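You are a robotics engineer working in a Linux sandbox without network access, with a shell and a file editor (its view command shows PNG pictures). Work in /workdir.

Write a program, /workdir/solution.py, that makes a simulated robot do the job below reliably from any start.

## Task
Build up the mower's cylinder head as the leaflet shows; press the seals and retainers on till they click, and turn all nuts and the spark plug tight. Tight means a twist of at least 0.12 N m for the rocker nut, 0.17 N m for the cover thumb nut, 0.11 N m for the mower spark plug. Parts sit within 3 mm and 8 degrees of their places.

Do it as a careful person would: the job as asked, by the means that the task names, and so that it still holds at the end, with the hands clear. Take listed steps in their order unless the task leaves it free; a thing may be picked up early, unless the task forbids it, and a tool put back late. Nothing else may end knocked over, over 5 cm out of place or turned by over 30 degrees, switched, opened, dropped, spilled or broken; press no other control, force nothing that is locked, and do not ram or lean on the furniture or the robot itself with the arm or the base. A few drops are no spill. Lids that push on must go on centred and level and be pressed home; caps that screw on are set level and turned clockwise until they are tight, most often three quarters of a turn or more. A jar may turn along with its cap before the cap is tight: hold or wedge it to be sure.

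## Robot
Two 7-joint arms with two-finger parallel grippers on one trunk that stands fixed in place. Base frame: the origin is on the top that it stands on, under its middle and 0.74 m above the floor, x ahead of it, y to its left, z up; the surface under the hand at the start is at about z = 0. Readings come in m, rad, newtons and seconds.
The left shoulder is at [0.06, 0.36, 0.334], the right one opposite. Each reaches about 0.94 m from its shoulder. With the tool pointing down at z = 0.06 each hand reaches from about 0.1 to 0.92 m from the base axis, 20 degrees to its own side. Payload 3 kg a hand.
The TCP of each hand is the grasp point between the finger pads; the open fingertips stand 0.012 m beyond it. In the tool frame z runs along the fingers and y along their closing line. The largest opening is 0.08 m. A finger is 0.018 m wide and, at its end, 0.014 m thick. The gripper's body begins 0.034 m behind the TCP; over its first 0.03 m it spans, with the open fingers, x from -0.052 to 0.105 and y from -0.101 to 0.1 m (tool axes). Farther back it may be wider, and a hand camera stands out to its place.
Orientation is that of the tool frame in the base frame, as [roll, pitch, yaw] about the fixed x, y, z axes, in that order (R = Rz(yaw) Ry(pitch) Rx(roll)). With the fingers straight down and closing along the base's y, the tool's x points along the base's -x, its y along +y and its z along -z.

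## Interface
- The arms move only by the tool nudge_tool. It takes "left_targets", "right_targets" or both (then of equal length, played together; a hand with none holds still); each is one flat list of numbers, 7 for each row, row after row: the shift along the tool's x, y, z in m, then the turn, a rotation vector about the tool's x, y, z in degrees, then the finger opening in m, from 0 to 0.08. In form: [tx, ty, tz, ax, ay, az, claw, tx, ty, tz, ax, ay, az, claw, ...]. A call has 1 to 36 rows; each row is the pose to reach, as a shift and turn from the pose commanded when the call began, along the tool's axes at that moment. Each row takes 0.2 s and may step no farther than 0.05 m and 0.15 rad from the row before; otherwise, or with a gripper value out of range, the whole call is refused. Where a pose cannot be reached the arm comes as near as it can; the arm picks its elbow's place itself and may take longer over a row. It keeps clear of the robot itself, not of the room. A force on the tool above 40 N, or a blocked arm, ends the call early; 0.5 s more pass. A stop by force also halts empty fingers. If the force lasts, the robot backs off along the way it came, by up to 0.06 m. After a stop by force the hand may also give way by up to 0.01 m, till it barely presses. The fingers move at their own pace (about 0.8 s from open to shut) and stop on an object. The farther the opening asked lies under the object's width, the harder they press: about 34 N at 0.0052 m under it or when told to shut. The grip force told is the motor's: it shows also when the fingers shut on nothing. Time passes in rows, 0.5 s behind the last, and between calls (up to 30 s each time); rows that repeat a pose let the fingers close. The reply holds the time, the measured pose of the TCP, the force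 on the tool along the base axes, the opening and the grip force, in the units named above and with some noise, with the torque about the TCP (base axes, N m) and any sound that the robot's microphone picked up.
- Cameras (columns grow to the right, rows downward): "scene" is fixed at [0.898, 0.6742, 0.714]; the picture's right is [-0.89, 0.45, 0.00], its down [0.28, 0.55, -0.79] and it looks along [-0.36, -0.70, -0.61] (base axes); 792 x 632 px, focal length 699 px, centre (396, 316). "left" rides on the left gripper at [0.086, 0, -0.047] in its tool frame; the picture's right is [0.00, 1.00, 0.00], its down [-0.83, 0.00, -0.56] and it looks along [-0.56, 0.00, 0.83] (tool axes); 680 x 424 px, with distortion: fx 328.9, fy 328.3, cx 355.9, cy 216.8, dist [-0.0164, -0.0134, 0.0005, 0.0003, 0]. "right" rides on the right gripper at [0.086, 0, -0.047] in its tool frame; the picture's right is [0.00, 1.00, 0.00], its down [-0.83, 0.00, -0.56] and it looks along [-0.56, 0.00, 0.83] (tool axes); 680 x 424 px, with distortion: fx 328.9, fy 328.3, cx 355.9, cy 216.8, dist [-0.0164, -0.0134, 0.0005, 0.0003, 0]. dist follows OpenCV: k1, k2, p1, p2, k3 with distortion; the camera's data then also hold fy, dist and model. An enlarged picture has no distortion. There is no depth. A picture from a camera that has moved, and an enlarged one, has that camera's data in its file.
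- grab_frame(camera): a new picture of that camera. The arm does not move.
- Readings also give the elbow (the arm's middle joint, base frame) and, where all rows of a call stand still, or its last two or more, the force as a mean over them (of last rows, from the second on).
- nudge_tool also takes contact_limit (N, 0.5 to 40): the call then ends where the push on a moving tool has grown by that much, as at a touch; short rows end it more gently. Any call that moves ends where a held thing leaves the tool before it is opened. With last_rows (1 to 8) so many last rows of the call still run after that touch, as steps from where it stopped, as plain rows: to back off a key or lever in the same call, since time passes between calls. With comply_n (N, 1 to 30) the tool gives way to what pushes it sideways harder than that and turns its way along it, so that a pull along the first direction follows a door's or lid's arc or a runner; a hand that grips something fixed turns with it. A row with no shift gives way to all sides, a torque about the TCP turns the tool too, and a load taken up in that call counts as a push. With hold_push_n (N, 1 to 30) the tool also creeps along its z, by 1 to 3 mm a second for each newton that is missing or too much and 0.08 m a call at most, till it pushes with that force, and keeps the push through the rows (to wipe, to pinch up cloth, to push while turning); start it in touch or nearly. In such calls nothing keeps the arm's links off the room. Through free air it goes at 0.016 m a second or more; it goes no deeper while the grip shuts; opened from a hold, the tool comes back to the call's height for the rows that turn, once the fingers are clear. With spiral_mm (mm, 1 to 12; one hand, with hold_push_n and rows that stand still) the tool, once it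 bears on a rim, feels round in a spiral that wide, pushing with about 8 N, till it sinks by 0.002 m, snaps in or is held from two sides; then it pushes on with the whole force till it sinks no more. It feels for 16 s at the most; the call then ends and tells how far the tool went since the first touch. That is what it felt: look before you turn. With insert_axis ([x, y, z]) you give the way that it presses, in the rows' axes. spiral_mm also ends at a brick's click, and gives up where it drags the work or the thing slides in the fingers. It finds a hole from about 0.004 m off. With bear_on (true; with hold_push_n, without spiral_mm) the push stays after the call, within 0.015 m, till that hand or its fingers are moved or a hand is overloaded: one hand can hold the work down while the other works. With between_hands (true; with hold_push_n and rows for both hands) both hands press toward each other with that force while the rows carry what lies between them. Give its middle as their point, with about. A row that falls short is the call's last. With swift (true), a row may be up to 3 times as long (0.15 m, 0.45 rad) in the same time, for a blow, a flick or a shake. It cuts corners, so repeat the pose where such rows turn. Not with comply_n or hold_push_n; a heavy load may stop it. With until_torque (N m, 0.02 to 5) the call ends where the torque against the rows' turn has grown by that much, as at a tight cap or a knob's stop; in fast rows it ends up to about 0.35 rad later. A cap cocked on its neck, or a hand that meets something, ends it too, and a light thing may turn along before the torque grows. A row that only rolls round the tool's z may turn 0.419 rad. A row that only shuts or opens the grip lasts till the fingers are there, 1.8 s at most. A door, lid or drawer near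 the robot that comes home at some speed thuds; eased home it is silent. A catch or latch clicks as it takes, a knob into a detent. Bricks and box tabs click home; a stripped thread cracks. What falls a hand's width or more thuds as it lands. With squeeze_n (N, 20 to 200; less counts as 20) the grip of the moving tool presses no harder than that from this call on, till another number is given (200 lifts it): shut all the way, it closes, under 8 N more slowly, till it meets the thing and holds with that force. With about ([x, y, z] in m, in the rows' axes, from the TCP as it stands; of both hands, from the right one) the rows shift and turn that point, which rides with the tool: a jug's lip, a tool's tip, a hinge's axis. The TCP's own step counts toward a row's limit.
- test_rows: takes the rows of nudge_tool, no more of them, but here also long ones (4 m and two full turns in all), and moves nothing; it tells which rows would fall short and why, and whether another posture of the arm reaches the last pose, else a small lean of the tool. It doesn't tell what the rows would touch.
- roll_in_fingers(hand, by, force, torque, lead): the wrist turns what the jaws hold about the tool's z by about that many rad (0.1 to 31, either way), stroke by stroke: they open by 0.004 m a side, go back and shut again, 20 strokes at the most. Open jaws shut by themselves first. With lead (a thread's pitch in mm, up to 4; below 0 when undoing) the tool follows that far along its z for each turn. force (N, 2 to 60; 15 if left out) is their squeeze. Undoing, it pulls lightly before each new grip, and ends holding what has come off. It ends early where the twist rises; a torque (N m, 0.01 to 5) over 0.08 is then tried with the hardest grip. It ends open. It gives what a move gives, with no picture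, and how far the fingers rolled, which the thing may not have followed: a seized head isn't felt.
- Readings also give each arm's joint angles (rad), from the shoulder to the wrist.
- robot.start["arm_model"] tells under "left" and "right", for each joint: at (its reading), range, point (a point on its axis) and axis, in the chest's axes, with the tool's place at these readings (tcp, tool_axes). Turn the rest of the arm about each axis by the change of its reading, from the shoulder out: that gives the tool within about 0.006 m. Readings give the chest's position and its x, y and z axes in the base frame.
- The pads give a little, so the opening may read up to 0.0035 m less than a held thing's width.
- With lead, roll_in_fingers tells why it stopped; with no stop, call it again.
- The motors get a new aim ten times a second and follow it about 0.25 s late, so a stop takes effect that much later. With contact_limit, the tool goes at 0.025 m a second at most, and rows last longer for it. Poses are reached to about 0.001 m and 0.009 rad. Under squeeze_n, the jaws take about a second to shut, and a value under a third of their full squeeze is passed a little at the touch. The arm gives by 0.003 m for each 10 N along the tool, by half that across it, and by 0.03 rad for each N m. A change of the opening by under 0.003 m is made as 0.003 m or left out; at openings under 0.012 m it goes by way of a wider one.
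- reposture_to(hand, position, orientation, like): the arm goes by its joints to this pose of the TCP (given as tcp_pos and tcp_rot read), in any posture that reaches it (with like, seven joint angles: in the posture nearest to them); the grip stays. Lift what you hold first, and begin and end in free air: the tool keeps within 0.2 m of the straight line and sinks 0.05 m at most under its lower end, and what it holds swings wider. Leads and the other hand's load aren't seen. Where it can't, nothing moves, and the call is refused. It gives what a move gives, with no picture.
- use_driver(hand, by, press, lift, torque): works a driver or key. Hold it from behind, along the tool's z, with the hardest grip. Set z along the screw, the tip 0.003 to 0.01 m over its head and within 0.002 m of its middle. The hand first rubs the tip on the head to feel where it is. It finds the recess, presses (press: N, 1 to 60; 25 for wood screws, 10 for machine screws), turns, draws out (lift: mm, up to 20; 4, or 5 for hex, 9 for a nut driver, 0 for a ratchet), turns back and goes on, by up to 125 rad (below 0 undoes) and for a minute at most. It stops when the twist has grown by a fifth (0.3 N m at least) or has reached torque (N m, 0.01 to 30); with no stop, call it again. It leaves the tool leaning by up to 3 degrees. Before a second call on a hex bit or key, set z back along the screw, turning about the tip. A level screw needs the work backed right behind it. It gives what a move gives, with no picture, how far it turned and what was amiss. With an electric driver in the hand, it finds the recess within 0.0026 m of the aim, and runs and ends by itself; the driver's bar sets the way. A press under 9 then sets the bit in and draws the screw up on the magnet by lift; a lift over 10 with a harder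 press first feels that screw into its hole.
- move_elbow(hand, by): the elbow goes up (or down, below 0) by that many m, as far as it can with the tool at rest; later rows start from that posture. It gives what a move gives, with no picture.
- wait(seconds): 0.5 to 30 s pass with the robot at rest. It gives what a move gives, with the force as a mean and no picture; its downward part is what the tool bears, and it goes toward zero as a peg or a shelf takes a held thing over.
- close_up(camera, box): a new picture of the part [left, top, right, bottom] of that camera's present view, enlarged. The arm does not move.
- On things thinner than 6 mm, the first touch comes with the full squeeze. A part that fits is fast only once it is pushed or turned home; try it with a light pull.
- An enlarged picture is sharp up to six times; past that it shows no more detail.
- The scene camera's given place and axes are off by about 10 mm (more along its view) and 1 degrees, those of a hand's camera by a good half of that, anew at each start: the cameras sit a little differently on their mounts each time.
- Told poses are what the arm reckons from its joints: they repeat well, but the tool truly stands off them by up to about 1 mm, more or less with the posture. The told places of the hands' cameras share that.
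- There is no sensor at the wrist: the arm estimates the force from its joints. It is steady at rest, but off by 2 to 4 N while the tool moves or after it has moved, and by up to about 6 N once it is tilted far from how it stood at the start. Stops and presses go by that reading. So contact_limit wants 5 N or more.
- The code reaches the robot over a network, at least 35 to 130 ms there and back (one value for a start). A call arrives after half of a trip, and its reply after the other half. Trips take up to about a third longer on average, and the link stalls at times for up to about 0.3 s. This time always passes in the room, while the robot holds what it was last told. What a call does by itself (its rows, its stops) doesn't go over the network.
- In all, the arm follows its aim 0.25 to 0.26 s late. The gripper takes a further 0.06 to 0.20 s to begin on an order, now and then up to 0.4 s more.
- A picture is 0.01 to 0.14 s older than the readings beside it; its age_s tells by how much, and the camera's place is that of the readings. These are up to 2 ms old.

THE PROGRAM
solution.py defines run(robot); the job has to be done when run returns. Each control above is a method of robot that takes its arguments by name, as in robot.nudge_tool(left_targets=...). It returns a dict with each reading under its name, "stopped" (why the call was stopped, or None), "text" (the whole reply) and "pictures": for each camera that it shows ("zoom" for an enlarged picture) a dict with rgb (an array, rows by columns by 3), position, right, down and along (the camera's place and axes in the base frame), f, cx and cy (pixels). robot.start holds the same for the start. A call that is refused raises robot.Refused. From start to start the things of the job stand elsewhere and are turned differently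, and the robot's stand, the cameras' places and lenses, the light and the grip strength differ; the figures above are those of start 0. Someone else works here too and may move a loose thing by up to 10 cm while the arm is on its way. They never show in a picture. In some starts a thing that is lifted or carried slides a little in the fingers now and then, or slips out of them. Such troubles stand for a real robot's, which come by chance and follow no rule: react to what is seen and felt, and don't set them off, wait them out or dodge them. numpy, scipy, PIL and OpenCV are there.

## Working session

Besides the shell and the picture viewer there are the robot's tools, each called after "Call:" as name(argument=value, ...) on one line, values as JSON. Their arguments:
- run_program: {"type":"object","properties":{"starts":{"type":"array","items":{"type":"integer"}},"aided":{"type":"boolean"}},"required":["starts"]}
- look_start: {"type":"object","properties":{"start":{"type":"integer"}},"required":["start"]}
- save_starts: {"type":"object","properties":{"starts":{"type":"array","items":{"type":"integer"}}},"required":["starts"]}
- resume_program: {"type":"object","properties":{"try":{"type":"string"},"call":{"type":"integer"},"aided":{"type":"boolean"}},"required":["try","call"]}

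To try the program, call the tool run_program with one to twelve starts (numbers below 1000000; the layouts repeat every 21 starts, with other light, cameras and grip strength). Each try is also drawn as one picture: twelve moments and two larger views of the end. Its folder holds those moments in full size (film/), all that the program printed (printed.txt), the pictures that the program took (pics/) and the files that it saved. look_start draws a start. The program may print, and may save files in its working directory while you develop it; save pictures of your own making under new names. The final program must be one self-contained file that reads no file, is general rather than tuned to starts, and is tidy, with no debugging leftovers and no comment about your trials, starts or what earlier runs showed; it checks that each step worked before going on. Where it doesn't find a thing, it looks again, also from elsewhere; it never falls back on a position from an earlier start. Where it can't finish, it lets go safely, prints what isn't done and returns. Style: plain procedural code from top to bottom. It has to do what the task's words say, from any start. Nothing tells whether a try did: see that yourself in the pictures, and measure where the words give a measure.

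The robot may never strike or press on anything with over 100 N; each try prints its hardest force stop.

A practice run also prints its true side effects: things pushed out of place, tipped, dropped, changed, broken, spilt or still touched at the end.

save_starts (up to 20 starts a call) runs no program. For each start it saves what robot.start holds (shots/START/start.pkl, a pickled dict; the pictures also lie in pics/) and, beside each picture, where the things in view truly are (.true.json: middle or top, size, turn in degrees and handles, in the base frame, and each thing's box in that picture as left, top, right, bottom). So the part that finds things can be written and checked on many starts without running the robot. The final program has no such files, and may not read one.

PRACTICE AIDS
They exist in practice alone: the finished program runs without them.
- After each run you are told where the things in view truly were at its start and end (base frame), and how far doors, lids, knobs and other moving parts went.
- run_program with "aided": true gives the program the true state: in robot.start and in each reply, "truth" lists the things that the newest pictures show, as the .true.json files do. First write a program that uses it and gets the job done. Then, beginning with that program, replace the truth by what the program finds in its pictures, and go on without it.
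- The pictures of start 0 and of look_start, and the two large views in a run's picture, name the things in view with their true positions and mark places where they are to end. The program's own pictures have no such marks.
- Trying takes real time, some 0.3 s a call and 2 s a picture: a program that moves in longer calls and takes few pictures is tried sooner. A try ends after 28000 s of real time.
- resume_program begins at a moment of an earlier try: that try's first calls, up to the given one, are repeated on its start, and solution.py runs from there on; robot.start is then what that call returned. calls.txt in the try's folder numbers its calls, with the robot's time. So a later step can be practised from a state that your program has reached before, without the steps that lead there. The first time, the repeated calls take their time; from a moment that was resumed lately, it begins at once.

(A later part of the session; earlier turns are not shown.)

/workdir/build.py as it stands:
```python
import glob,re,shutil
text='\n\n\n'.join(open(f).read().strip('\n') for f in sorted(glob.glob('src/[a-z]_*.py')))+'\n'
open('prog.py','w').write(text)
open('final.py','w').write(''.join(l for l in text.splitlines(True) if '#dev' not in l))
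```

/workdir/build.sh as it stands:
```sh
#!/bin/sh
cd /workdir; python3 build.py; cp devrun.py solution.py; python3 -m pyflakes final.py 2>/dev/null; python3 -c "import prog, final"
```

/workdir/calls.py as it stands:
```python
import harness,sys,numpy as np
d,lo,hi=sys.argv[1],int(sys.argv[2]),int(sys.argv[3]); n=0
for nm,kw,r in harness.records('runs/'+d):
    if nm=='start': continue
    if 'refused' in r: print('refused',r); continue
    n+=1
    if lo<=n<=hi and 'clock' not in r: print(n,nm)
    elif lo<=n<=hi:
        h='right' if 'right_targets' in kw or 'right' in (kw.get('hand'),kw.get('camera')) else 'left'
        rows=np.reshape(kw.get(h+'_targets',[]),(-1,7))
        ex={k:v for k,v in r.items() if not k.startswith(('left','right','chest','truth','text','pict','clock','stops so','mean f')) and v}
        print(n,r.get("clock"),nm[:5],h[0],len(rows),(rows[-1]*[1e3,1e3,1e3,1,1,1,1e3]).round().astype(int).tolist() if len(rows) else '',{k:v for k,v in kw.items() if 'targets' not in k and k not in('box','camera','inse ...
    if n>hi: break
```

```bash
cd /workdir; ./build.sh; cat solution.py
```

```text
import sys; sys.path.insert(0,'/workdir')
import harness, shutil
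def run(robot):
    shutil.copy('/workdir/prog.py','prog.py'); P=harness.load('prog.py'); robot=harness.Logged(robot); harness.attach(P,robot); P.run(robot)
```

Call:
run_program(starts=[85,26,34,18], aided=true)

```text
start 85: the program ran to its end; ended at 1386 s after 728 calls; force stops 1, the hardest at 40 N; side effects: none; picture: runs/028_start85/film.png
truly, at the start (base frame, m): valve spring middle [0.592, 0.129, 0.015], turned 84.0 degrees; pushrod middle [0.393, 0.287, 0.055], turned 100.0 degrees; rocker arm middle [0.628, 0.331, 0.01], turned 61.0 degrees; valve spring middle [0.549, 0.298, 0.015], turned 97.0 degrees; pushrod middle [0.385, 0.329, 0.055], turned 100.0 degrees; rocker arm middle [0.519, 0.447, 0.01], turned 104.0 degrees; guide plate middle [0.628, 0.051, 0.01], turned 56.0 degrees; cork gasket middle [0.408, -0.306, 0.018], turned 96.0 degrees; rocker cover middle [0.567, -0.257, 0.049], turned 89.0 degrees; stem seal middle [0.649, 0.149, 0.006], turned 62.0 degrees; spring retainer middle [0.528, 0.183, 0.005], turned 114.0 degrees; rocker nut middle [0.408, 0.226, 0.008], turned 74.0 degrees; cover thumb nut middle [0.62, -0.108, 0.016], turned 93.0 degrees; stem seal middle [0.661, 0.223, 0.006], turned 124.0 degrees; spring retainer middle [0.494, 0.245, 0.005], turned 56.0 degrees; rocker nut middle [0.468, 0.292, 0.008], turned 117.0 degrees
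truly, at the end (base frame, m): cork gasket middle [0.415, 0.04, 0.087], turned 90.0 degrees; rocker cover middle [0.415, 0.041, 0.137], turned 90.0 degrees; cover thumb nut middle [0.415, -0.04, 0.109], turned -48.0 degrees; cover thumb nut middle [0.415, 0.12, 0.109], turned 32.0 degrees; mower spark plug middle [0.509, 0.04, 0.084], turned 170.0 degrees; drilled block middle [0.383, 0.338, 0.018], turned 100.0 degrees; ribbed board middle [0.408, -0.306, 0.008], turned 96.0 degrees
rocker nut: the left arm did not get to its place
gasket: the right arm did not get to its place
thumb nut: the right arm did not get to its place
The cylinder head is built up.

start 26: the program ran to its end; ended at 1419 s after 671 calls; force stops 1, the hardest at 40 N; side effects: none; picture: runs/028_start26/film.png
truly, at the start (base frame, m): valve spring middle [0.623, 0.067, 0.015], turned 84.0 degrees; pushrod middle [0.308, 0.287, 0.055], turned 111.0 degrees; rocker arm middle [0.537, 0.326, 0.01], turned 83.0 degrees; valve spring middle [0.557, 0.249, 0.015], turned 98.0 degrees; pushrod middle [0.293, 0.326, 0.055], turned 111.0 degrees; rocker arm middle [0.602, 0.37, 0.01], turned 94.0 degrees; guide plate middle [0.597, -0.024, 0.01], turned 78.0 degrees; cork gasket middle [0.407, -0.235, 0.018], turned 77.0 degrees; rocker cover middle [0.584, -0.302, 0.049], turned 78.0 degrees; stem seal middle [0.489, 0.148, 0.006], turned 61.0 degrees; spring retainer middle [0.601, 0.119, 0.005], turned 122.0 degrees; rocker nut middle [0.498, 0.246, 0.008], turned 69.0 degrees; cover thumb nut middle [0.62, -0.136, 0.016], turned 105.0 degrees; stem seal middle [0.618, 0.224, 0.006], turned 80.0 degrees; spring retainer middle [0.563, 0.192, 0.005], turned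 97.0 degrees; rocker nut middle [0.479, 0.428, 0.008], turned 105.0 degrees
truly, at the end (base frame, m): cork gasket middle [0.415, 0.039, 0.087], turned 90.0 degrees; rocker cover middle [0.416, 0.041, 0.137], turned 90.0 degrees; cover thumb nut middle [0.415, -0.04, 0.109], turned 69.0 degrees; cover thumb nut middle [0.415, 0.12, 0.109], turned -149.0 degrees; mower spark plug middle [0.509, 0.04, 0.084], turned 160.0 degrees; drilled block middle [0.289, 0.334, 0.018], turned 110.0 degrees; ribbed board middle [0.407, -0.235, 0.008], turned 77.0 degrees
The cylinder head is built up.

start 34: the program ran to its end; ended at 1246 s after 614 calls; force stops 0; side effects: none; picture: runs/028_start34/film.png
truly, at the start (base frame, m): valve spring middle [0.462, 0.095, 0.015], turned 94.0 degrees; pushrod middle [0.355, 0.265, 0.055], turned 63.0 degrees; rocker arm middle [0.563, 0.223, 0.01], turned 63.0 degrees; valve spring middle [0.564, 0.149, 0.015], turned 115.0 degrees; pushrod middle [0.374, 0.302, 0.055], turned 63.0 degrees; rocker arm middle [0.593, 0.326, 0.01], turned 106.0 degrees; guide plate middle [0.643, -0.024, 0.01], turned 98.0 degrees; cork gasket middle [0.381, -0.334, 0.018], turned 93.0 degrees; rocker cover middle [0.587, -0.418, 0.049], turned 84.0 degrees; stem seal middle [0.537, 0.027, 0.006], turned 79.0 degrees; spring retainer middle [0.53, 0.072, 0.005], turned 95.0 degrees; rocker nut middle [0.474, 0.252, 0.008], turned 72.0 degrees; cover thumb nut middle [0.592, -0.132, 0.016], turned 66.0 degrees; stem seal middle [0.569, 0.092, 0.006], turned 70.0 degrees; spring retainer middle [0.496, 0.163, 0.005], turned 96.0 degrees; rocker nut middle [0.508, 0.292, 0.008], turned 87.0 degrees
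truly, at the end (base frame, m): cork gasket middle [0.415, -0.059, 0.087], turned 90.0 degrees; rocker cover middle [0.415, -0.059, 0.137], turned 90.0 degrees; cover thumb nut middle [0.415, 0.02, 0.109], turned 53.0 degrees; cover thumb nut middle [0.415, -0.14, 0.109], turned 77.0 degrees; mower spark plug middle [0.509, -0.06, 0.084], turned 130.0 degrees; drilled block middle [0.378, 0.311, 0.018], turned 63.0 degrees; ribbed board middle [0.381, -0.334, 0.008], turned 93.0 degrees
The cylinder head is built up.

start 18: the program ran to its end; ended at 1316 s after 666 calls; force stops 1, the hardest at 40 N; side effects: none; picture: runs/028_start18/film.png
truly, at the start (base frame, m): valve spring middle [0.634, 0.142, 0.015], turned 122.0 degrees; pushrod middle [0.252, 0.218, 0.055], turned 105.0 degrees; rocker arm middle [0.567, 0.339, 0.01], turned 106.0 degrees; valve spring middle [0.586, 0.286, 0.015], turned 55.0 degrees; rocker arm middle [0.577, 0.438, 0.01], turned 68.0 degrees; guide plate middle [0.594, -0.017, 0.01], turned 73.0 degrees; cork gasket middle [0.395, -0.313, 0.018], turned 86.0 degrees; rocker cover middle [0.56, -0.331, 0.049], turned 88.0 degrees; stem seal middle [0.57, 0.225, 0.006], turned 53.0 degrees; spring retainer middle [0.482, 0.218, 0.005], turned 89.0 degrees; rocker nut middle [0.427, 0.376, 0.008], turned 76.0 degrees; cover thumb nut middle [0.521, -0.122, 0.016], turned 67.0 degrees; stem seal middle [0.653, 0.184, 0.006], turned 66.0 degrees; spring retainer middle [0.432, 0.159, 0.005], turned 66.0 degrees; rocker nut middle [0.475, 0.407, 0.008], turned 68.0 degrees; cover thumb nut middle [0.609, -0.141, 0.016], turned 93.0 degrees
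truly, at the end (base frame, m): cork gasket middle [0.415, 0.041, 0.087], turned 90.0 degrees; rocker cover middle [0.415, 0.041, 0.137], turned 90.0 degrees; cover thumb nut middle [0.415, 0.12, 0.109], turned 45.0 degrees; cover thumb nut middle [0.415, -0.04, 0.109], turned 38.0 degrees; mower spark plug middle [0.509, 0.04, 0.084], turned 130.0 degrees; ribbed board middle [0.395, -0.313, 0.008], turned 86.0 degrees; drilled block middle [0.238, 0.268, 0.018], turned 104.0 degrees
gasket: the gasket is not in the hand
The cylinder head is built up.
```

```bash
cd /workdir; python3 brief.py 028_start85 028_start26
```

```text
== runs/028_start85  hea0.97 cal0.93 cal0.95 lea0.95
49 74s seal: a.99 b.95 w13.8 h.95 h.95 v28.2 v28.1 @-1.3 PT-1.36/20N S.90 ok
79 116s seal: a.99 b.96 w13.7 h.91 h.92 v-1.0 PT-1.36/22N S.82 ok
110 153s spring: a1 b.86 w23.2 h.77 h.70 v-2.2 S.81 ok
128 176s spring: a1 b.82 w23.7 h.69 h.67 v-1.5 S.81 ok
145 198s retainer: a1 b.95 w23.8 h.91 h.88 v-0.1 PT-0.66/17N S.89 ok
171 229s retainer: a1 b.98 w23.2 h.94 h.90 v0.2 [!197 snap stopped in row 1 (left hand): the force on the tool passed its limit at 40 N (the readings a] PT-0.56/1N S.90 ok
200 263s plate: a.94 b.86 w5.6 h.85 h.79 v-2.3 S.87<1.05,2.62,0.01>c0.46 ok
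218 286s pushrod: a.97 b1(-1.7,-0.9,0.0) w5.3 h.96 h.92 v0.2 S.85 ok
237 310s pushrod: a.96 b1(-1.7,-0.8,0.0) w5.6 h.94 h.95 v0.1 S.00 ok
255 334s rocker: [257 elbow [0.23 0.46 0.59] [0.23 0.44 0.60]] a1 b.98 w20.8 h.88 h.91 v14.9 v-0.5 S.90 ok
277 360s rocker: [279 elbow [0.32 0.43 0.52] [0.31 0.39 0.54]] a1 b.87 w20.8 h.93 h.93 v-0.0 S.91 ok
295 383s rocker nut: a.82 b.76 w16.8 h.82 [!306 thud stopped in row 7 (left hand): the held thing left the tool; the commanded pose is now the me] [306 TROUBLE the left arm did not get to its place [([408, 226, 8], 74.0, 0, [0, 15]), ([448, 202, 8], 125.0, 0, [0, 15])]] [307 truth [([408, 226, 8], 74.0, 0, [0, 15]), ([448, 202, 8], 125.0, 0, [0, 15])]] [317 examined rocker nut 97.66 [447.0 203.2 8.3] 0.56] [323 examined rocker nut 104.63 [446.9 203.1 8.3] 0.58] b.92 w17.3 h.75 h.73 v-0.2 pull0.00/-11N run:-117/139 RT-117/139 run:-119/139 S.86 ok
367 539s rocker nut: a.78 [376 examined rocker nut 97.09 [406.7 226.4 8.3] 0.27] b.90 w16.6 h.79 h.76 v-0.4 pull0.00/-9N run:-158/139 RT-158/139 run:-158/139 S.86 ok
413 663s gasket: [415 elbow [-0.02 0.43 0.64] [-0.02 0.41 0.65]] a.97 [418 make room cover right] a.95 b.99 w25.3 h.91 [428 put down cover [605.0 -385.1 0.3] 0.00 0.00 59.62] [!429 thud stopped in row 4 (right hand): the held thing left the tool; the commanded pose is now the m] [429 TROUBLE the right arm did not get to its place [([408, -306, 18], 96.0, 0, [16, 20])]] [430 truth [([408, -306, 18], 96.0, 0, [16, 20])]] [441 examined cover -462.49 [464.3 36.4 135.0] 0.60] [448 examined cover 1036.94 [567.4 -257.7 49.5] 0.63] a.99 [451 make room cover right] [457 examined cover 869.64 [567.7 -257.7 49.9] 0.98] b.99(1.6,-0.1,-1.3) w25.3 h.92(1.6,-0.4,-0.4) [464 put down cover [605.0 -410.1 0.3] 0.00 0.46 60.07] a1 b.82 w10.9 h.93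 h.89 S.93 ok
485 772s cover: [491 examined cover 1007.23 [604.4 -410.3 49.0] 0.07] b.98 w25.5 h.96 h.96 v0.5 S.91 ok
506 806s thumb nut: a.52 [515 examined thumb nut 41.85 [618.1 -107.5 16.9] 1.26] b.89 w21.7 h.93 [!523 thud stopped in row 4 (right hand): the held thing left the tool; the commanded pose is now the m] [523 TROUBLE the right arm did not get to its place [([585, -114, 10], 96.0, 81, [-5, 26]), ([600, -63, 16], 56.0, 0, [0, 32])]] [524 truth [([585, -114, 10], 96.0, 81, [-5, 26]), ([600, -63, 16], 56.0, 0, [0, 32])]] [534 examined thumb nut 67.54 [583.7 -113.9 11.0] 79.56] [540 examined thumb nut 42.98 [583.7 -113.5 11.4] 77.67] w21.7 [546 put down thumb nut [605.0 -110.1 0.3] 0.07 49.66 -83.59] [556 examined thumb nut 48.32 [604.0 -111.6 16.5] 0.29] b.91(2.1,0.7,0.1) w21.7 h.92 h.92 v1.0 pull0.00/-10N run:-52/93 RT-51/93 run:-61/93 S.74(-0.7,0.3,1.8) ok
607 1034s thumb nut: a.76 [617 examined thumb nut 137.74 [599.5 -61.9 16.8] 0.18] b.90 w21.7 h.91 h.82 v-1.0 pull0.00/-12N run:31/93 RT32/93 run:32/93 S.80 ok
662 1191s plug: a.92 b.81 w12.0 h.86 h.77(1.1,0.1,-2.6) v1.0 pull0.20/-13N run:-179/50 F20.3-22.2x9 170/50 S.88<0.01,0.05,19.41> ok
== runs/028_start26  hea0.87 cal0.95 cal0.97 lea0.96
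49 76s seal: a1 b.97 w13.7 h.94 h.94 v-1.8 PT-0.72/22N S.90 ok
77 117s seal: a1 [80 make room seal left] a1 b.98 w13.7 h.90 [92 put down seal [480.0 190.2 0.3] 0.00 -15.18 -89.65] [102 examined seal 147.46 [480.6 189.6 6.4] 0.23] b.98 w14.1 h.94 h.93 v-1.0 PT-1.02/23N S.86 ok
127 246s spring: a1 b.80 w23.9 h.70(0.1,-0.7,1.6) h.70 v-1.7 S.82 ok
146 272s spring: a.94(3.1,0.1,-0.0) b.83 w23.6 h.78 h.84 v-1.4 S.90 ok
166 299s retainer: a1 b.95 w23.9 h.90 h.94 v0.5 [!188 snap stopped in row 3 (left hand): the force on the tool changed by as much as was asked; the com] PT0.18/3N S.88 ok
192 332s retainer: a1 b.98 w23.9 h.96 h.93 v14.3 v0.7 PT0.18/22N S.90 ok
223 370s plate: a.93 b.91 w5.3 h.75 h.78 v-2.2 S.89 ok
242 398s pushrod: [245 elbow [0.08 0.48 0.64] [0.07 0.43 0.65]] a.98(1.6,1.1,0.0) b.99(-2.0,-1.3,0.0) w4.9 h.90 h.84(-1.8,-0.2,-0.1) v-0.2 S.91 ok
262 428s pushrod: [264 elbow [0.10 0.45 0.65] [0.09 0.42 0.65]] a.98(1.6,0.7,0.0) b.97(-3.0,-0.3,0.1) w5.3 h.87(0.7,-1.7,1.3) h.85 v-0.2 S.93(-0.1,-0.3,1.6) ok
281 455s rocker: [283 elbow [0.30 0.26 0.53] [0.30 0.32 0.56]] a1 b.96 w20.9 h.94 h.95 v0.4 S.94 ok
302 482s rocker: [304 elbow [0.24 0.22 0.57] [0.24 0.29 0.59]] a1 b.94 w20.9 h.86 h.88 v0.6 S.92 ok
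321 506s rocker nut: [323 elbow [0.19 0.45 0.62] [0.19 0.43 0.62]] a.82 b.70 w16.7 h.79 h.74 v0.7 pull0.00/-15N run:82/139 RT83/139 run:81/139 S.85 ok
363 627s rocker nut: [365 elbow [0.24 0.43 0.60] [0.23 0.40 0.61]] a.76 b.74 w17.1 h.80 h.78 v0.4 pull0.10/-13N run:-171/139 RT-170/139 run:-171/139 S.87 ok
405 746s gasket: a1 [409 make room cover right] a.93 b.97 w25.5 h.93 [420 put down cover [605.0 -384.5 1.0] 0.00 0.00 48.74] a1 b.88 w10.6 h.95 h.95 S.85(0.0,-0.4,2.8) ok
442 798s cover: [448 examined cover 963.60 [604.5 -384.2 49.7] 0.12] b.98 w25.5 h.93 h.91 v0.3 S.85 ok
463 831s thumb nut: a.52 b.78 w21.7 h.90 h.82 v-0.9 pull0.00/-12N [!509 None stopped in row 1 (right hand): the force on the tool passed its limit at 40 N (the readings ] run:44/93 RF45/93 RT47/93 run:41/93 S.67 ok
521 994s thumb nut: a.52 [525 make room thumb nut right] a.54 b.70 w21.7 h.80 [536 put down thumb nut [455.0 -109.5 1.0] 0.00 -15.13 120.08] [542 elbow [0.04 -0.19 0.61] [0.01 -0.29 0.65]] [548 examined thumb nut 109.32 [455.6 -109.2 17.0] 0.14] b.88 w21.7 h.80 h.89 v0.0 pull0.20/-17N run:- RT- run:- S.69 ok
597 1203s plug: [599 elbow [0.04 0.29 0.65] [0.04 0.32 0.66]] a.91 b.83 w11.8 h.86 h.82 v-0.4 pull0.00/-8N run:- F20.5-22.0x10 - S.85<0.11,0.10,10.21> ok
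```

```bash
cd /workdir; python3 brief.py 028_start34 028_start18
```

```text
== runs/028_start34  hea0.94 cal0.94 cal0.95 lea0.97
49 71s seal: a1 b.99 w13.7 h.94 h.96 v-0.9 PT-0.63/22N S.92 ok
77 112s seal: a.93 [80 make room seal left] a.93 b.99 w13.9 h.92 [92 put down seal [580.0 15.5 0.4] 0.00 -0.11 -170.09] [103 examined seal 122.67 [582.2 16.3 6.5] 0.55] b.98 w13.8 h.94 h.90 v28.6 v-1.1 PT-0.63/24N S.90 ok
132 233s spring: a1 b.82 w23.2 h.78 h.74(0.9,-0.1,-3.0) v-2.4 S.81 ok
152 259s spring: a1 b.80 w23.6 h.61 h.66 v-2.5 S.81 ok
169 281s retainer: a1 b.97 w24.1 h.87 h.91 v0.5 PT0.17/20N S.93 ok
195 312s retainer: a1 b1 w23.6 h.96 h.92 v0.1 PT0.37/22N S.87 ok
223 346s plate: a.83 b.91 w5.6 h.88 h.88 v-2.0 S.81 ok
242 368s pushrod: a.98 b1(-2.1,-0.4,0.0) w5.3 h.96 h.96 v0.1 S.96 ok
261 394s pushrod: a.98 b1(-2.0,-0.5,-0.0) w5.3 h.95 h.93 v0.1 S.94 ok
279 418s rocker: a1 b.96 w20.8 h.86 h.82 v-0.2 S.89 ok
298 441s rocker: a1 b.98 w20.8 h.93 h.91 v15.0 v-0.5 S.94 ok
319 466s rocker nut: a.80 b.82 w17.3 h.80 h.75 v-0.3 pull0.00/-9N run:-142/139 RT-142/139 run:-143/139 S.91 ok
358 579s rocker nut: a.78 b.80 w16.9 h.88 h.74 v0.2 pull0.10/-8N run:161/139 RT161/139 run:160/139 S.90 ok
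398 692s gasket: [400 elbow [-0.02 0.43 0.64] [-0.02 0.41 0.65]] a.95 b.84 w10.9 h.91 h.97 S.88(0.2,0.6,2.8) ok
418 718s cover: a.95 b.98 w25.5 h.91 h.90 v-0.4 S.87 ok
436 744s thumb nut: a.46 b.85 w21.7 h.83 h.83 v0.2 pull0.00/-10N run:- RT- run:- S.75 ok
490 894s thumb nut: a.76 b.80 w21.7 h.93 h.83 v0.9 pull0.00/-8N run:52/93 RT54/93 run:53/93 S.73 ok
546 1048s plug: a.93 b.79 w12.3 h.88 h.88 v-1.7 pull0.00/-10N run:- F20.3-22.1x6 - S.86<0.17,-0.05,39.52> ok
== runs/028_start18  hea0.81 cal0.97 cal0.95 lea0.94
49 73s seal: a1 b.96 w13.8 h.94 h.90 v-0.7 PT-0.77/21N S.88 ok
77 111s seal: a.99 b.95 w13.8 h.94 h.98 v-1.2 PT-0.77/21N S.89 ok
103 143s spring: a1 b.89 w23.0 h.80 h.90 v-1.7 S.95 ok
120 166s spring: a.96 b.78 w23.8 h.68 h.80 v-1.7 S.82 ok
139 191s retainer: a1 b.95 w23.2 h.99 h.94 v0.9 [!159 snap stopped in row 3 (left hand): the force on the tool changed by as much as was asked; the com] PT0.13/5N S.91 ok
163 221s retainer: a1 [166 make room retainer left] a1 b.79 w23.8 h.73 [176 put down retainer [430.0 189.6 0.8] 0.00 -29.79 -90.00] [186 examined retainer 137.72 [429.3 190.5 6.4] 0.79] b.97 w24.0 h.93 h.92 v0.7 [!207 snap stopped in row 2 (left hand): the force on the tool passed its limit at 40 N (the readings a] PT0.23/4N S.90 ok
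210 301s plate: [212 elbow [0.33 0.31 0.51] [0.31 0.28 0.52]] a.93 b.85 w5.5 h.77 h.77 v-1.5 S.89 ok
229 328s pushrod: [232 elbow [0.07 0.49 0.64] [0.05 0.44 0.65]] a.96 b.99(-2.0,-0.7,0.1) w5.5 h.70 h.83(-2.4,-0.5,-0.6) v-1.4 S.94 ok
249 357s pushrod: [251 elbow [0.10 0.48 0.64] [0.08 0.43 0.65]] a.98 b.99 w5.0 h.96 h.92 v-0.4 S.96 ok
270 382s rocker: [272 elbow [0.30 0.27 0.53] [0.29 0.32 0.56]] a1 b.94 w20.8 h.85 h.86 v0.1 S.92 ok
289 406s rocker: [291 elbow [0.28 0.22 0.53] [0.27 0.31 0.58]] a1 b.97 w21.0 h.88 h.89 v-0.6 S.94 ok
310 432s rocker nut: a.80 b.77 w16.8 h.82 h.79 v-0.4 pull0.20/-11N run:166/139 RT166/139 run:165/139 S.88 ok
361 559s rocker nut: a.76 b.80 w17.0 h.79 h.79 v0.2 pull0.20/-11N run:176/139 RT176/139 run:176/139 S.84 ok
408 681s gasket: [410 elbow [0.01 0.28 0.64] [-0.00 0.31 0.65]] a.90 [413 make room cover right] a.97 b.98 w25.5 h.91 [424 put down cover [605.0 -335.6 0.5] 0.00 -0.11 47.42] a.88 b.84 w10.7 [!438 None stopped in row 2 (right hand): the held thing left the tool; the commanded pose is now the m] [438 TROUBLE the gasket is not in the hand [([394, -313, 18], 85.0, 0, [16, 20])]] [439 truth [([394, -313, 18], 85.0, 0, [16, 20])]] [447 examined gasket 845.15 [393.8 -313.1 18.0] 0.42] [453 examined gasket 1965.03 [393.6 -312.9 19.6] 0.73] b.93 w10.7 h.91 h.97 S.90(0.8,1.1,3.2) ok
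466 768s cover: [472 examined cover 1008.89 [604.8 -334.6 49.7] 0.42] b.97 w25.5 h.94 h.90 v0.6 S.86 ok
487 799s thumb nut: a.52 [496 examined thumb nut 66.28 [608.7 -141.5 16.8] 0.35] b.78 w21.7 h.94 h.94 v-0.3 pull0.00/-11N run:38/93 RT38/93 run:33/93 S.66 ok
541 953s thumb nut: a.68 [551 examined thumb nut 83.48 [520.7 -122.7 17.3] 1.54] b.90 w21.7 h.87 h.72 v-0.6 pull0.80/-17N run:46/93 RF46/93 RT46/93 run:45/93 S.81 ok
599 1116s plug: [601 elbow [0.00 0.28 0.65] [0.00 0.31 0.65]] a.93 b.87 w12.0 h.86(0.7,-0.4,-1.7) h.83 v0.5 pull0.10/-9N run:138/50 F20.5-22.2x6 130/50 S.85<-0.23,0.13,39.37> ok
```

View /workdir/runs/028_start85/film.png

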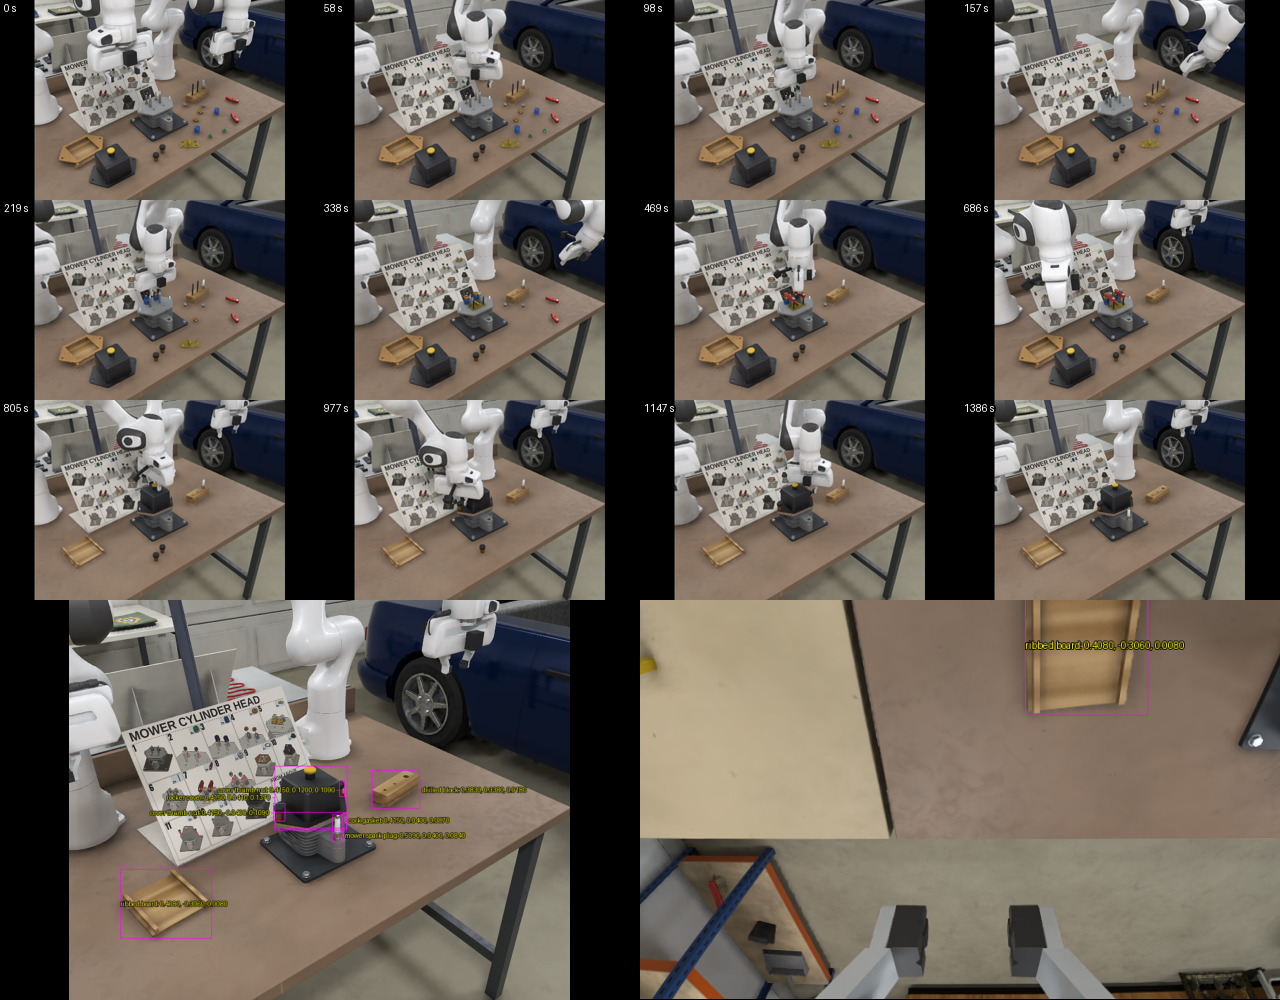

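```bash
cd /workdir; cp -r src src_v3; awk 'length>120{print FILENAME": "FNR": "length}' final.py; python3 - <<'E'
import ast,re,collections
t=open('final.py').read(); m=ast.parse(t)
names=collections.Counter(n.id for n in ast.walk(m) if isinstance(n,ast.Name) and isinstance(n.ctx,ast.Load))
for n in m.body:
    if isinstance(n,ast.FunctionDef) and not names[n.name]: print('unused',n.name)
    if isinstance(n,ast.Assign):
        for x in n.targets:
            if isinstance(x,ast.Name) and not names[x.id]: print('unused const',x.id)
for f in m.body:
    if isinstance(f,ast.FunctionDef):
        st={n.id for n in ast.walk(f) if isinstance(n,ast.Name) and isinstance(n.ctx,ast.Store)}|{a.arg for a in f.args.args}
        ld={n.id for n in ast.walk(f) if isinstance(n,ast.Name) and isinstance(n.ctx,ast.Load)}
        if st-ld-{'_'}: print(f.name,'unused local',st-ld-{'_'})
print('no doc:',[f.name for f in m.body if isinstance(f,ast.FunctionDef) and not ast.get_docstring(f) and f.end_lineno-f.lineno>3])
E
grep -h TROUBLE runs/02[3-8]*/log.txt | cut -c18-90 | sed 's/\[.*//' | sort | uniq -c | sort -rn; grep -h '^ *[0-9]* *[0-9]* *[0-9]*   ! ' runs/02[3-8]*/log.txt | cut -c18-110 | sed 's/row [0-9]*/row N/; s/[0-9.]\+/#/g' | sort | uniq -c | sort -rn | head -30; python3 -m pyflakes --version; python3 -m pycodestyle --version
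```

```text
final.py: 151: 123
final.py: 519: 122
final.py: 522: 130
final.py: 605: 122
final.py: 621: 122
final.py: 787: 127
final.py: 1109: 121
final.py: 1318: 125
final.py: 1354: 121
final.py: 1372: 124
unused run
find_leaflet unused local {'match'}
no doc: ['pose', 'act', 'play', 'park', 'camera_pose', 'project', 'begin', 'silhouette', 'screw', 'run']
      3  TROUBLE the left arm did not get to its place
      3  TROUBLE something is in the way of the thumb nut
      2  TROUBLE the right arm did not get to its place 
      2  TROUBLE the gasket is not in the hand
      1  TROUBLE there is no way to get hold of the pushrod
      1  TROUBLE the thumb nut is no longer where it was
      1  TROUBLE the thread of the plug does not take 
      1  TROUBLE the seal is not in the hand 
      1  TROUBLE the seal is no longer where it was
      1  TROUBLE the rocker nut is not in the hand
      1  TROUBLE the rocker nut is no longer where it was
      1  TROUBLE the rocker is no longer where it was
      1  TROUBLE the retainer is not in the hand
      1  TROUBLE the plug does not go down onto its place 
      1  TROUBLE the plate is not in the hand
      1  TROUBLE the left arm did not get to its place 
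      1  TROUBLE the gasket is not in the hand 
      1  TROUBLE the fingers did not close on the pushrod
      1  TROUBLE the cover is no longer where it was
      1  TROUBLE no thumb nut is to be found
      1  TROUBLE no plug is to be found
     81    ! nudge_tool thud None
     24    ! nudge_tool snap None
     24    ! nudge_tool None stopped in row N (left hand): the torque grew by the amount asked; the c
     14    ! nudge_tool None stopped in row N (left hand): it sank and bears again, or is held from t
      8    ! nudge_tool None stopped in row N (right hand): the torque grew by the amount asked; the 
      6    ! nudge_tool snap stopped in row N (left hand): the force on the tool changed by as much a
      5    ! nudge_tool None stopped in row N (left hand): the held thing left the tool; the commande
      3    ! nudge_tool None stopped in row N (right hand): the held thing left the tool; the command
      2    ! nudge_tool thud stopped in row N (right hand): the held thing left the tool; the command
      2    ! nudge_tool thud stopped in row N (left hand): the held thing left the tool; the commande
      2    ! nudge_tool snap stopped in row N (left hand): the force on the tool passed its limit at 
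      2    ! nudge_tool None stopped in row N (right hand): the force on the tool passed its limit at
      1    ! nudge_tool thud, thud None
      1    ! nudge_tool thud stopped in row N (left hand): the held thing left the tool; the command
python3.13: No module named pyflakes
python3.13: No module named pycodestyle
```

```bash
cd /workdir; grep -E "TROUBLE|passed its limit" runs/02[3-8]*/log.txt | cut -c1-220
```

```text
runs/023_start15/log.txt: 551   1042  1788 TROUBLE the plug does not go down onto its place []
runs/023_start5/log.txt: 103    202   300 TROUBLE the seal is not in the hand [([476, 189, 6], 92.0, 0, [0, 12]), ([385, 66, 97], 141.0, 0, [91, 103])]
runs/023_start5/log.txt: 655   1254  2224 TROUBLE the thread of the plug does not take []
runs/024_start4/log.txt: 218    296   413 TROUBLE the rocker is no longer where it was
runs/024_start6/log.txt: 230    334   458 TROUBLE the seal is no longer where it was
runs/024_start6/log.txt: 311    452   612 TROUBLE the cover is no longer where it was
runs/024_start6/log.txt: 369    552   743 TROUBLE no thumb nut is to be found
runs/024_start8/log.txt: 156    219   309 TROUBLE the plate is not in the hand
runs/027_start16/log.txt: 155    242   369 TROUBLE there is no way to get hold of the pushrod
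runs/027_start16/log.txt: 538    950  1391 TROUBLE the rocker nut is no longer where it was
runs/027_start17/log.txt: 125    227   338 TROUBLE the thumb nut is no longer where it was
runs/027_start17/log.txt: 150    276   397 TROUBLE something is in the way of the thumb nut
runs/027_start17/log.txt: 169    311   439 TROUBLE something is in the way of the thumb nut
runs/027_start17/log.txt: 186    344   478   ! nudge_tool None stopped in row 1 (right hand): the force on the tool passed its limit at 40 N (the readings are from after the stop); the commanded pose is now the measured 
runs/027_start17/log.txt: 188    346   480 TROUBLE something is in the way of the thumb nut
runs/027_start17/log.txt: 245    449   623 TROUBLE the retainer is not in the hand
runs/027_start17/log.txt: 393    711   982 TROUBLE the left arm did not get to its place
runs/027_start17/log.txt: 454    826  1114 TROUBLE the rocker nut is not in the hand
runs/027_start17/log.txt: 512    920  1264 TROUBLE the left arm did not get to its place
runs/027_start17/log.txt: 540    966  1349 TROUBLE the left arm did not get to its place
runs/027_start19/log.txt: 263    502   681 TROUBLE no plug is to be found
runs/027_start19/log.txt: 474    875  1183 TROUBLE the fingers did not close on the pushrod
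runs/027_start19/log.txt: 756   1396  2126 TROUBLE the gasket is not in the hand
runs/027_start19/log.txt: 779   1440  2185 TROUBLE the gasket is not in the hand
runs/028_start18/log.txt: 207    298   456   ! nudge_tool snap stopped in row 2 (left hand): the force on the tool passed its limit at 40 N (the readings are from after the stop); the commanded pose is now the measured o
runs/028_start18/log.txt: 438    723  1100 TROUBLE the gasket is not in the hand [([394, -313, 18], 85.0, 0, [16, 20])]
runs/028_start26/log.txt: 509    974  1529   ! nudge_tool None stopped in row 1 (right hand): the force on the tool passed its limit at 40 N (the readings are from after the stop); the commanded pose is now the measured 
runs/028_start85/log.txt: 197    261   415   ! nudge_tool snap stopped in row 1 (left hand): the force on the tool passed its limit at 40 N (the readings are from after the stop); the commanded pose is now the measured o
runs/028_start85/log.txt: 306    397   638 TROUBLE the left arm did not get to its place [([408, 226, 8], 74.0, 0, [0, 15]), ([448, 202, 8], 125.0, 0, [0, 15])]
runs/028_start85/log.txt: 429    686  1066 TROUBLE the right arm did not get to its place [([408, -306, 18], 96.0, 0, [16, 20])]
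runs/028_start85/log.txt: 523    829  1282 TROUBLE the right arm did not get to its place [([585, -114, 10], 96.0, 81, [-5, 26]), ([600, -63, 16], 56.0, 0, [0, 32])]
```

```bash
cd /workdir; python3 calls.py 028_start26 500 516 -q | cut -c1-260; cat ed.py; cat exp4.py
```

```text
500 957.1 nudge r 8 [0, 0, 0, 0, 0, 0, 30]  -> [415.3, -39.1, 132.5] [180, 0, -55] F [0.1, 1.7, -2.4] w 29.6 [0.187, 0.182, 0.527, 2.468, -0.19, 0.525, -1.311] 
501 959.7 nudge r 8 [0, 0, 0, 0, 0, 0, 30]  -> [414.8, -39.0, 132.9] [180, 0, -54] F [0.9, 0.7, -1.8] w 29.6 [0.131, 0.188, 0.583, 2.466, -0.211, 0.534, -1.304] 
502 960.8 nudge r 2 [1, 0, 1, 0, 0, 0, 30]  -> [415.6, -40.1, 131.8] [-180, 0, -55] F [1.4, -0.3, -1.2] w 29.6 [0.126, 0.188, 0.581, 2.473, -0.199, 0.517, -1.302] 
503 961.8 nudge r 2 [-1, 0, 0, 0, 0, -1, 30]  -> [414.9, -39.2, 131.8] [-180, 0, -55] F [2.9, 1.2, -2.4] w 29.6 [0.133, 0.188, 0.578, 2.471, -0.215, 0.518, -1.293] 
504 964.6 nudge r 8 [0, 0, 0, 0, 0, 0, 30]  -> [415.1, -39.5, 132.4] [-180, 0, -54] F [-1.1, 0.3, -0.8] w 30.0 [0.136, 0.185, 0.574, 2.471, -0.208, 0.52, -1.309] 
505 967.3 nudge r 8 [0, 0, 0, 0, 0, 0, 30]  -> [415.3, -39.5, 131.9] [-180, 0, -55] F [-1.2, 2.5, -2.3] w 29.6 [0.145, 0.187, 0.565, 2.473, -0.204, 0.517, -1.307] 
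506 968.3 nudge r 2 [0, 0, 0, 0, 0, 5, 30]  -> [415.3, -39.3, 131.7] [180, 0, -60] F [0.4, 0.8, -2.2] w 29.6 [0.159, 0.188, 0.553, 2.466, -0.197, 0.529, -1.22] 
507 969.5 nudge r 1 [0, 0, 0, 0, 0, 0, 0]  -> [414.7, -39.0, 134.1] [180, 1, -60] F [-6.5, 2.5, 9.7] w 21.3 [0.147, 0.182, 0.565, 2.47, -0.164, 0.531, -1.251] 
508 972.2 nudge r 6 [0, 0, 0, 0, 0, 60, 0] {'until_torque': 0.17} -> [416.1, -38.3, 135.3] [179, 1, -120] F [-1.1, 4.8, 5.9] w 21.3 [0.283, 0.166, 0.435, 2.471, -0.105, 0.518, -0.243] 
509 973.7 nudge r 1 [0, 0, 0, 0, 0, 0, 30]  -> [416.1, -37.7, 138.0] [179, 1, -120] F [0.7, 1.3, -2.0] w 0.0 [0.281, 0.159, 0.438, 2.471, -0.096, 0.524, -0.248] {'stopped': 'stopped in row 1 (right hand): the force on the tool passed its limit at 40 N (the rea
510 976.1 nudge r 9 [2, 0, 6, 0, 1, -60, 30]  -> [414.7, -39.5, 131.7] [180, 0, -60] F [0.2, 2.1, -0.6] w 30.0 [0.164, 0.183, 0.548, 2.471, -0.188, 0.522, -1.232] 
511 977.1 nudge r 1 [0, 0, 0, 0, 0, 0, 0]  -> [414.6, -39.4, 133.4] [-180, 0, -60] F [0.1, 0.1, 2.1] w 21.7 [0.168, 0.178, 0.546, 2.475, -0.197, 0.518, -1.223] 
512 978.1 nudge r 6 [0, 0, 0, 0, 0, 60, 0] {'until_torque': 0.17} -> [415.0, -40.0, 135.5] [-179, -1, -62] F [1.6, -2.8, 2.9] w 20.9 [0.178, 0.169, 0.538, 2.478, -0.204, 0.515, -1.168] {'stopped': 'stopped in row 2 (right hand): the torque grew by the amount a
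513 980.6 nudge r 1 [0, 0, 0, 0, 0, 0, 30]  -> [415.6, -38.2, 137.8] [-180, -1, -62] F [-0.1, 1.9, -0.9] w 30.0 [0.176, 0.168, 0.541, 2.471, -0.192, 0.527, -1.176] 
514 981.9 nudge r 3 [1, 1, 6, 0, -1, -7, 30]  -> [413.8, -40.5, 129.2] [-180, 0, -55] F [0.1, 0.8, -1.0] w 30.0 [0.155, 0.188, 0.553, 2.478, -0.197, 0.506, -1.306] 
515 982.9 nudge r 2 [0, -2, -3, 0, 0, 0, 30]  -> [415.8, -39.8, 131.2] [180, 0, -55] F [0.2, 0.3, -1.6] w 30.0 [0.154, 0.188, 0.557, 2.468, -0.194, 0.524, -1.316] 
516 985.6 nudge r 8 [0, 0, 0, 0, 0, 0, 30]  -> [415.8, -39.4, 131.0] [180, 0, -54] F [1.3, 0.2, -2.0] w 29.6 [0.162, 0.19, 0.55, 2.466, -0.199, 0.524, -1.319] 
def sub(path,old,new):
    import glob
    path=glob.glob('/workdir/src/%s_*.py'%path)[0] if len(path)==1 else path
    s=open(path).read(); assert s.count(old)==1,(path,old,s.count(old)); open(path,'w').write(s.replace(old,new))
"""drops parts and has the program recover them"""
import numpy as np,os,re,harness,traceback
from numpy.linalg import inv,norm
def go(P,robot):
    S=P.state; seed=int(re.findall(r'start(\d+)',os.getcwd()+' start0')[0]); rng=np.random.default_rng(seed)
    P.begin(robot); S['wanted']={s[0] for s in P.STEPS}; P.survey()
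    steps={s[0]:s for s in P.STEPS[::-1]}
    kinds=[k for k in steps if k not in('cover','gasket')]; rng.shuffle(kinds); kinds+=['gasket']*(seed%2)
    for kind in kinds:
        _,hand,u,v,yaw=steps[kind]; P.note('STEP',kind,hand,u,v,yaw)
        try:
            P.fetch(hand,kind)
            axis=S['head'][hand]@P.pose(u,v,0,yaw); goal=P.raised(P.seat_for(axis,kind,P.PARTS[kind]['entry']+3),10)@inv(S['load']['held'])
            h=P.carrying_height(kind); a=P.tcp(hand); w=[a,P.raised(a,max(0,h-a[2,3])),P.raised(goal,max(0,h-goal[2,3]))]
            if kind in P.ROUND+('rocker','plate') and rng.random()<.6:
                for t in rng.permutation(np.arange(-180,180,30)):
                    g=P.tool(*(a[:2,3]+rng.uniform(-25,25,2)),rng.uniform(110,150),t,rng.uniform(60,80))
                    if P.reachable(hand,g) and P.gripper_room(hand,g,40,P.obstacles(hand))>15: break
                P.travel(hand,g); P.jaws(hand,40)
            else:
                poses=P.line(hand,w[0],w[1])+P.line(hand,w[1],w[2])
                k=int(rng.integers(1,max(2,int(len(poses)*(.4 if kind in('cover','gasket') else .6))+1)))
                poses=poses[:k+3][:36]; P.play(hand,poses,[0 if i<k else P.PARTS[kind]['width']+12 for i in range(len(poses))])
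            P.jaws(hand,0); P.free_hand(hand); P.note('dropped',S['lost'][1])
            for attempt in range(4):
                try:
                    P.fetch(hand,kind); P.note('RECOVERED',kind,robot.truth(kind,True)); P.put_down(hand); break
                except P.Trouble as e:
                    P.note('TROUBLE',e)
                    for either in P.HANDS: P.free_hand(either)
                    if 'no way' in str(e) or 'to be found' in str(e): break
        except P.Trouble as e:
            P.note('TROUBLE',e)
            for either in P.HANDS: P.free_hand(either)
        except Exception: P.note('CRASH',traceback.format_exc().replace('\n','|')); S['load']=None; P.free_hand(hand)
        S['lost']=None
```

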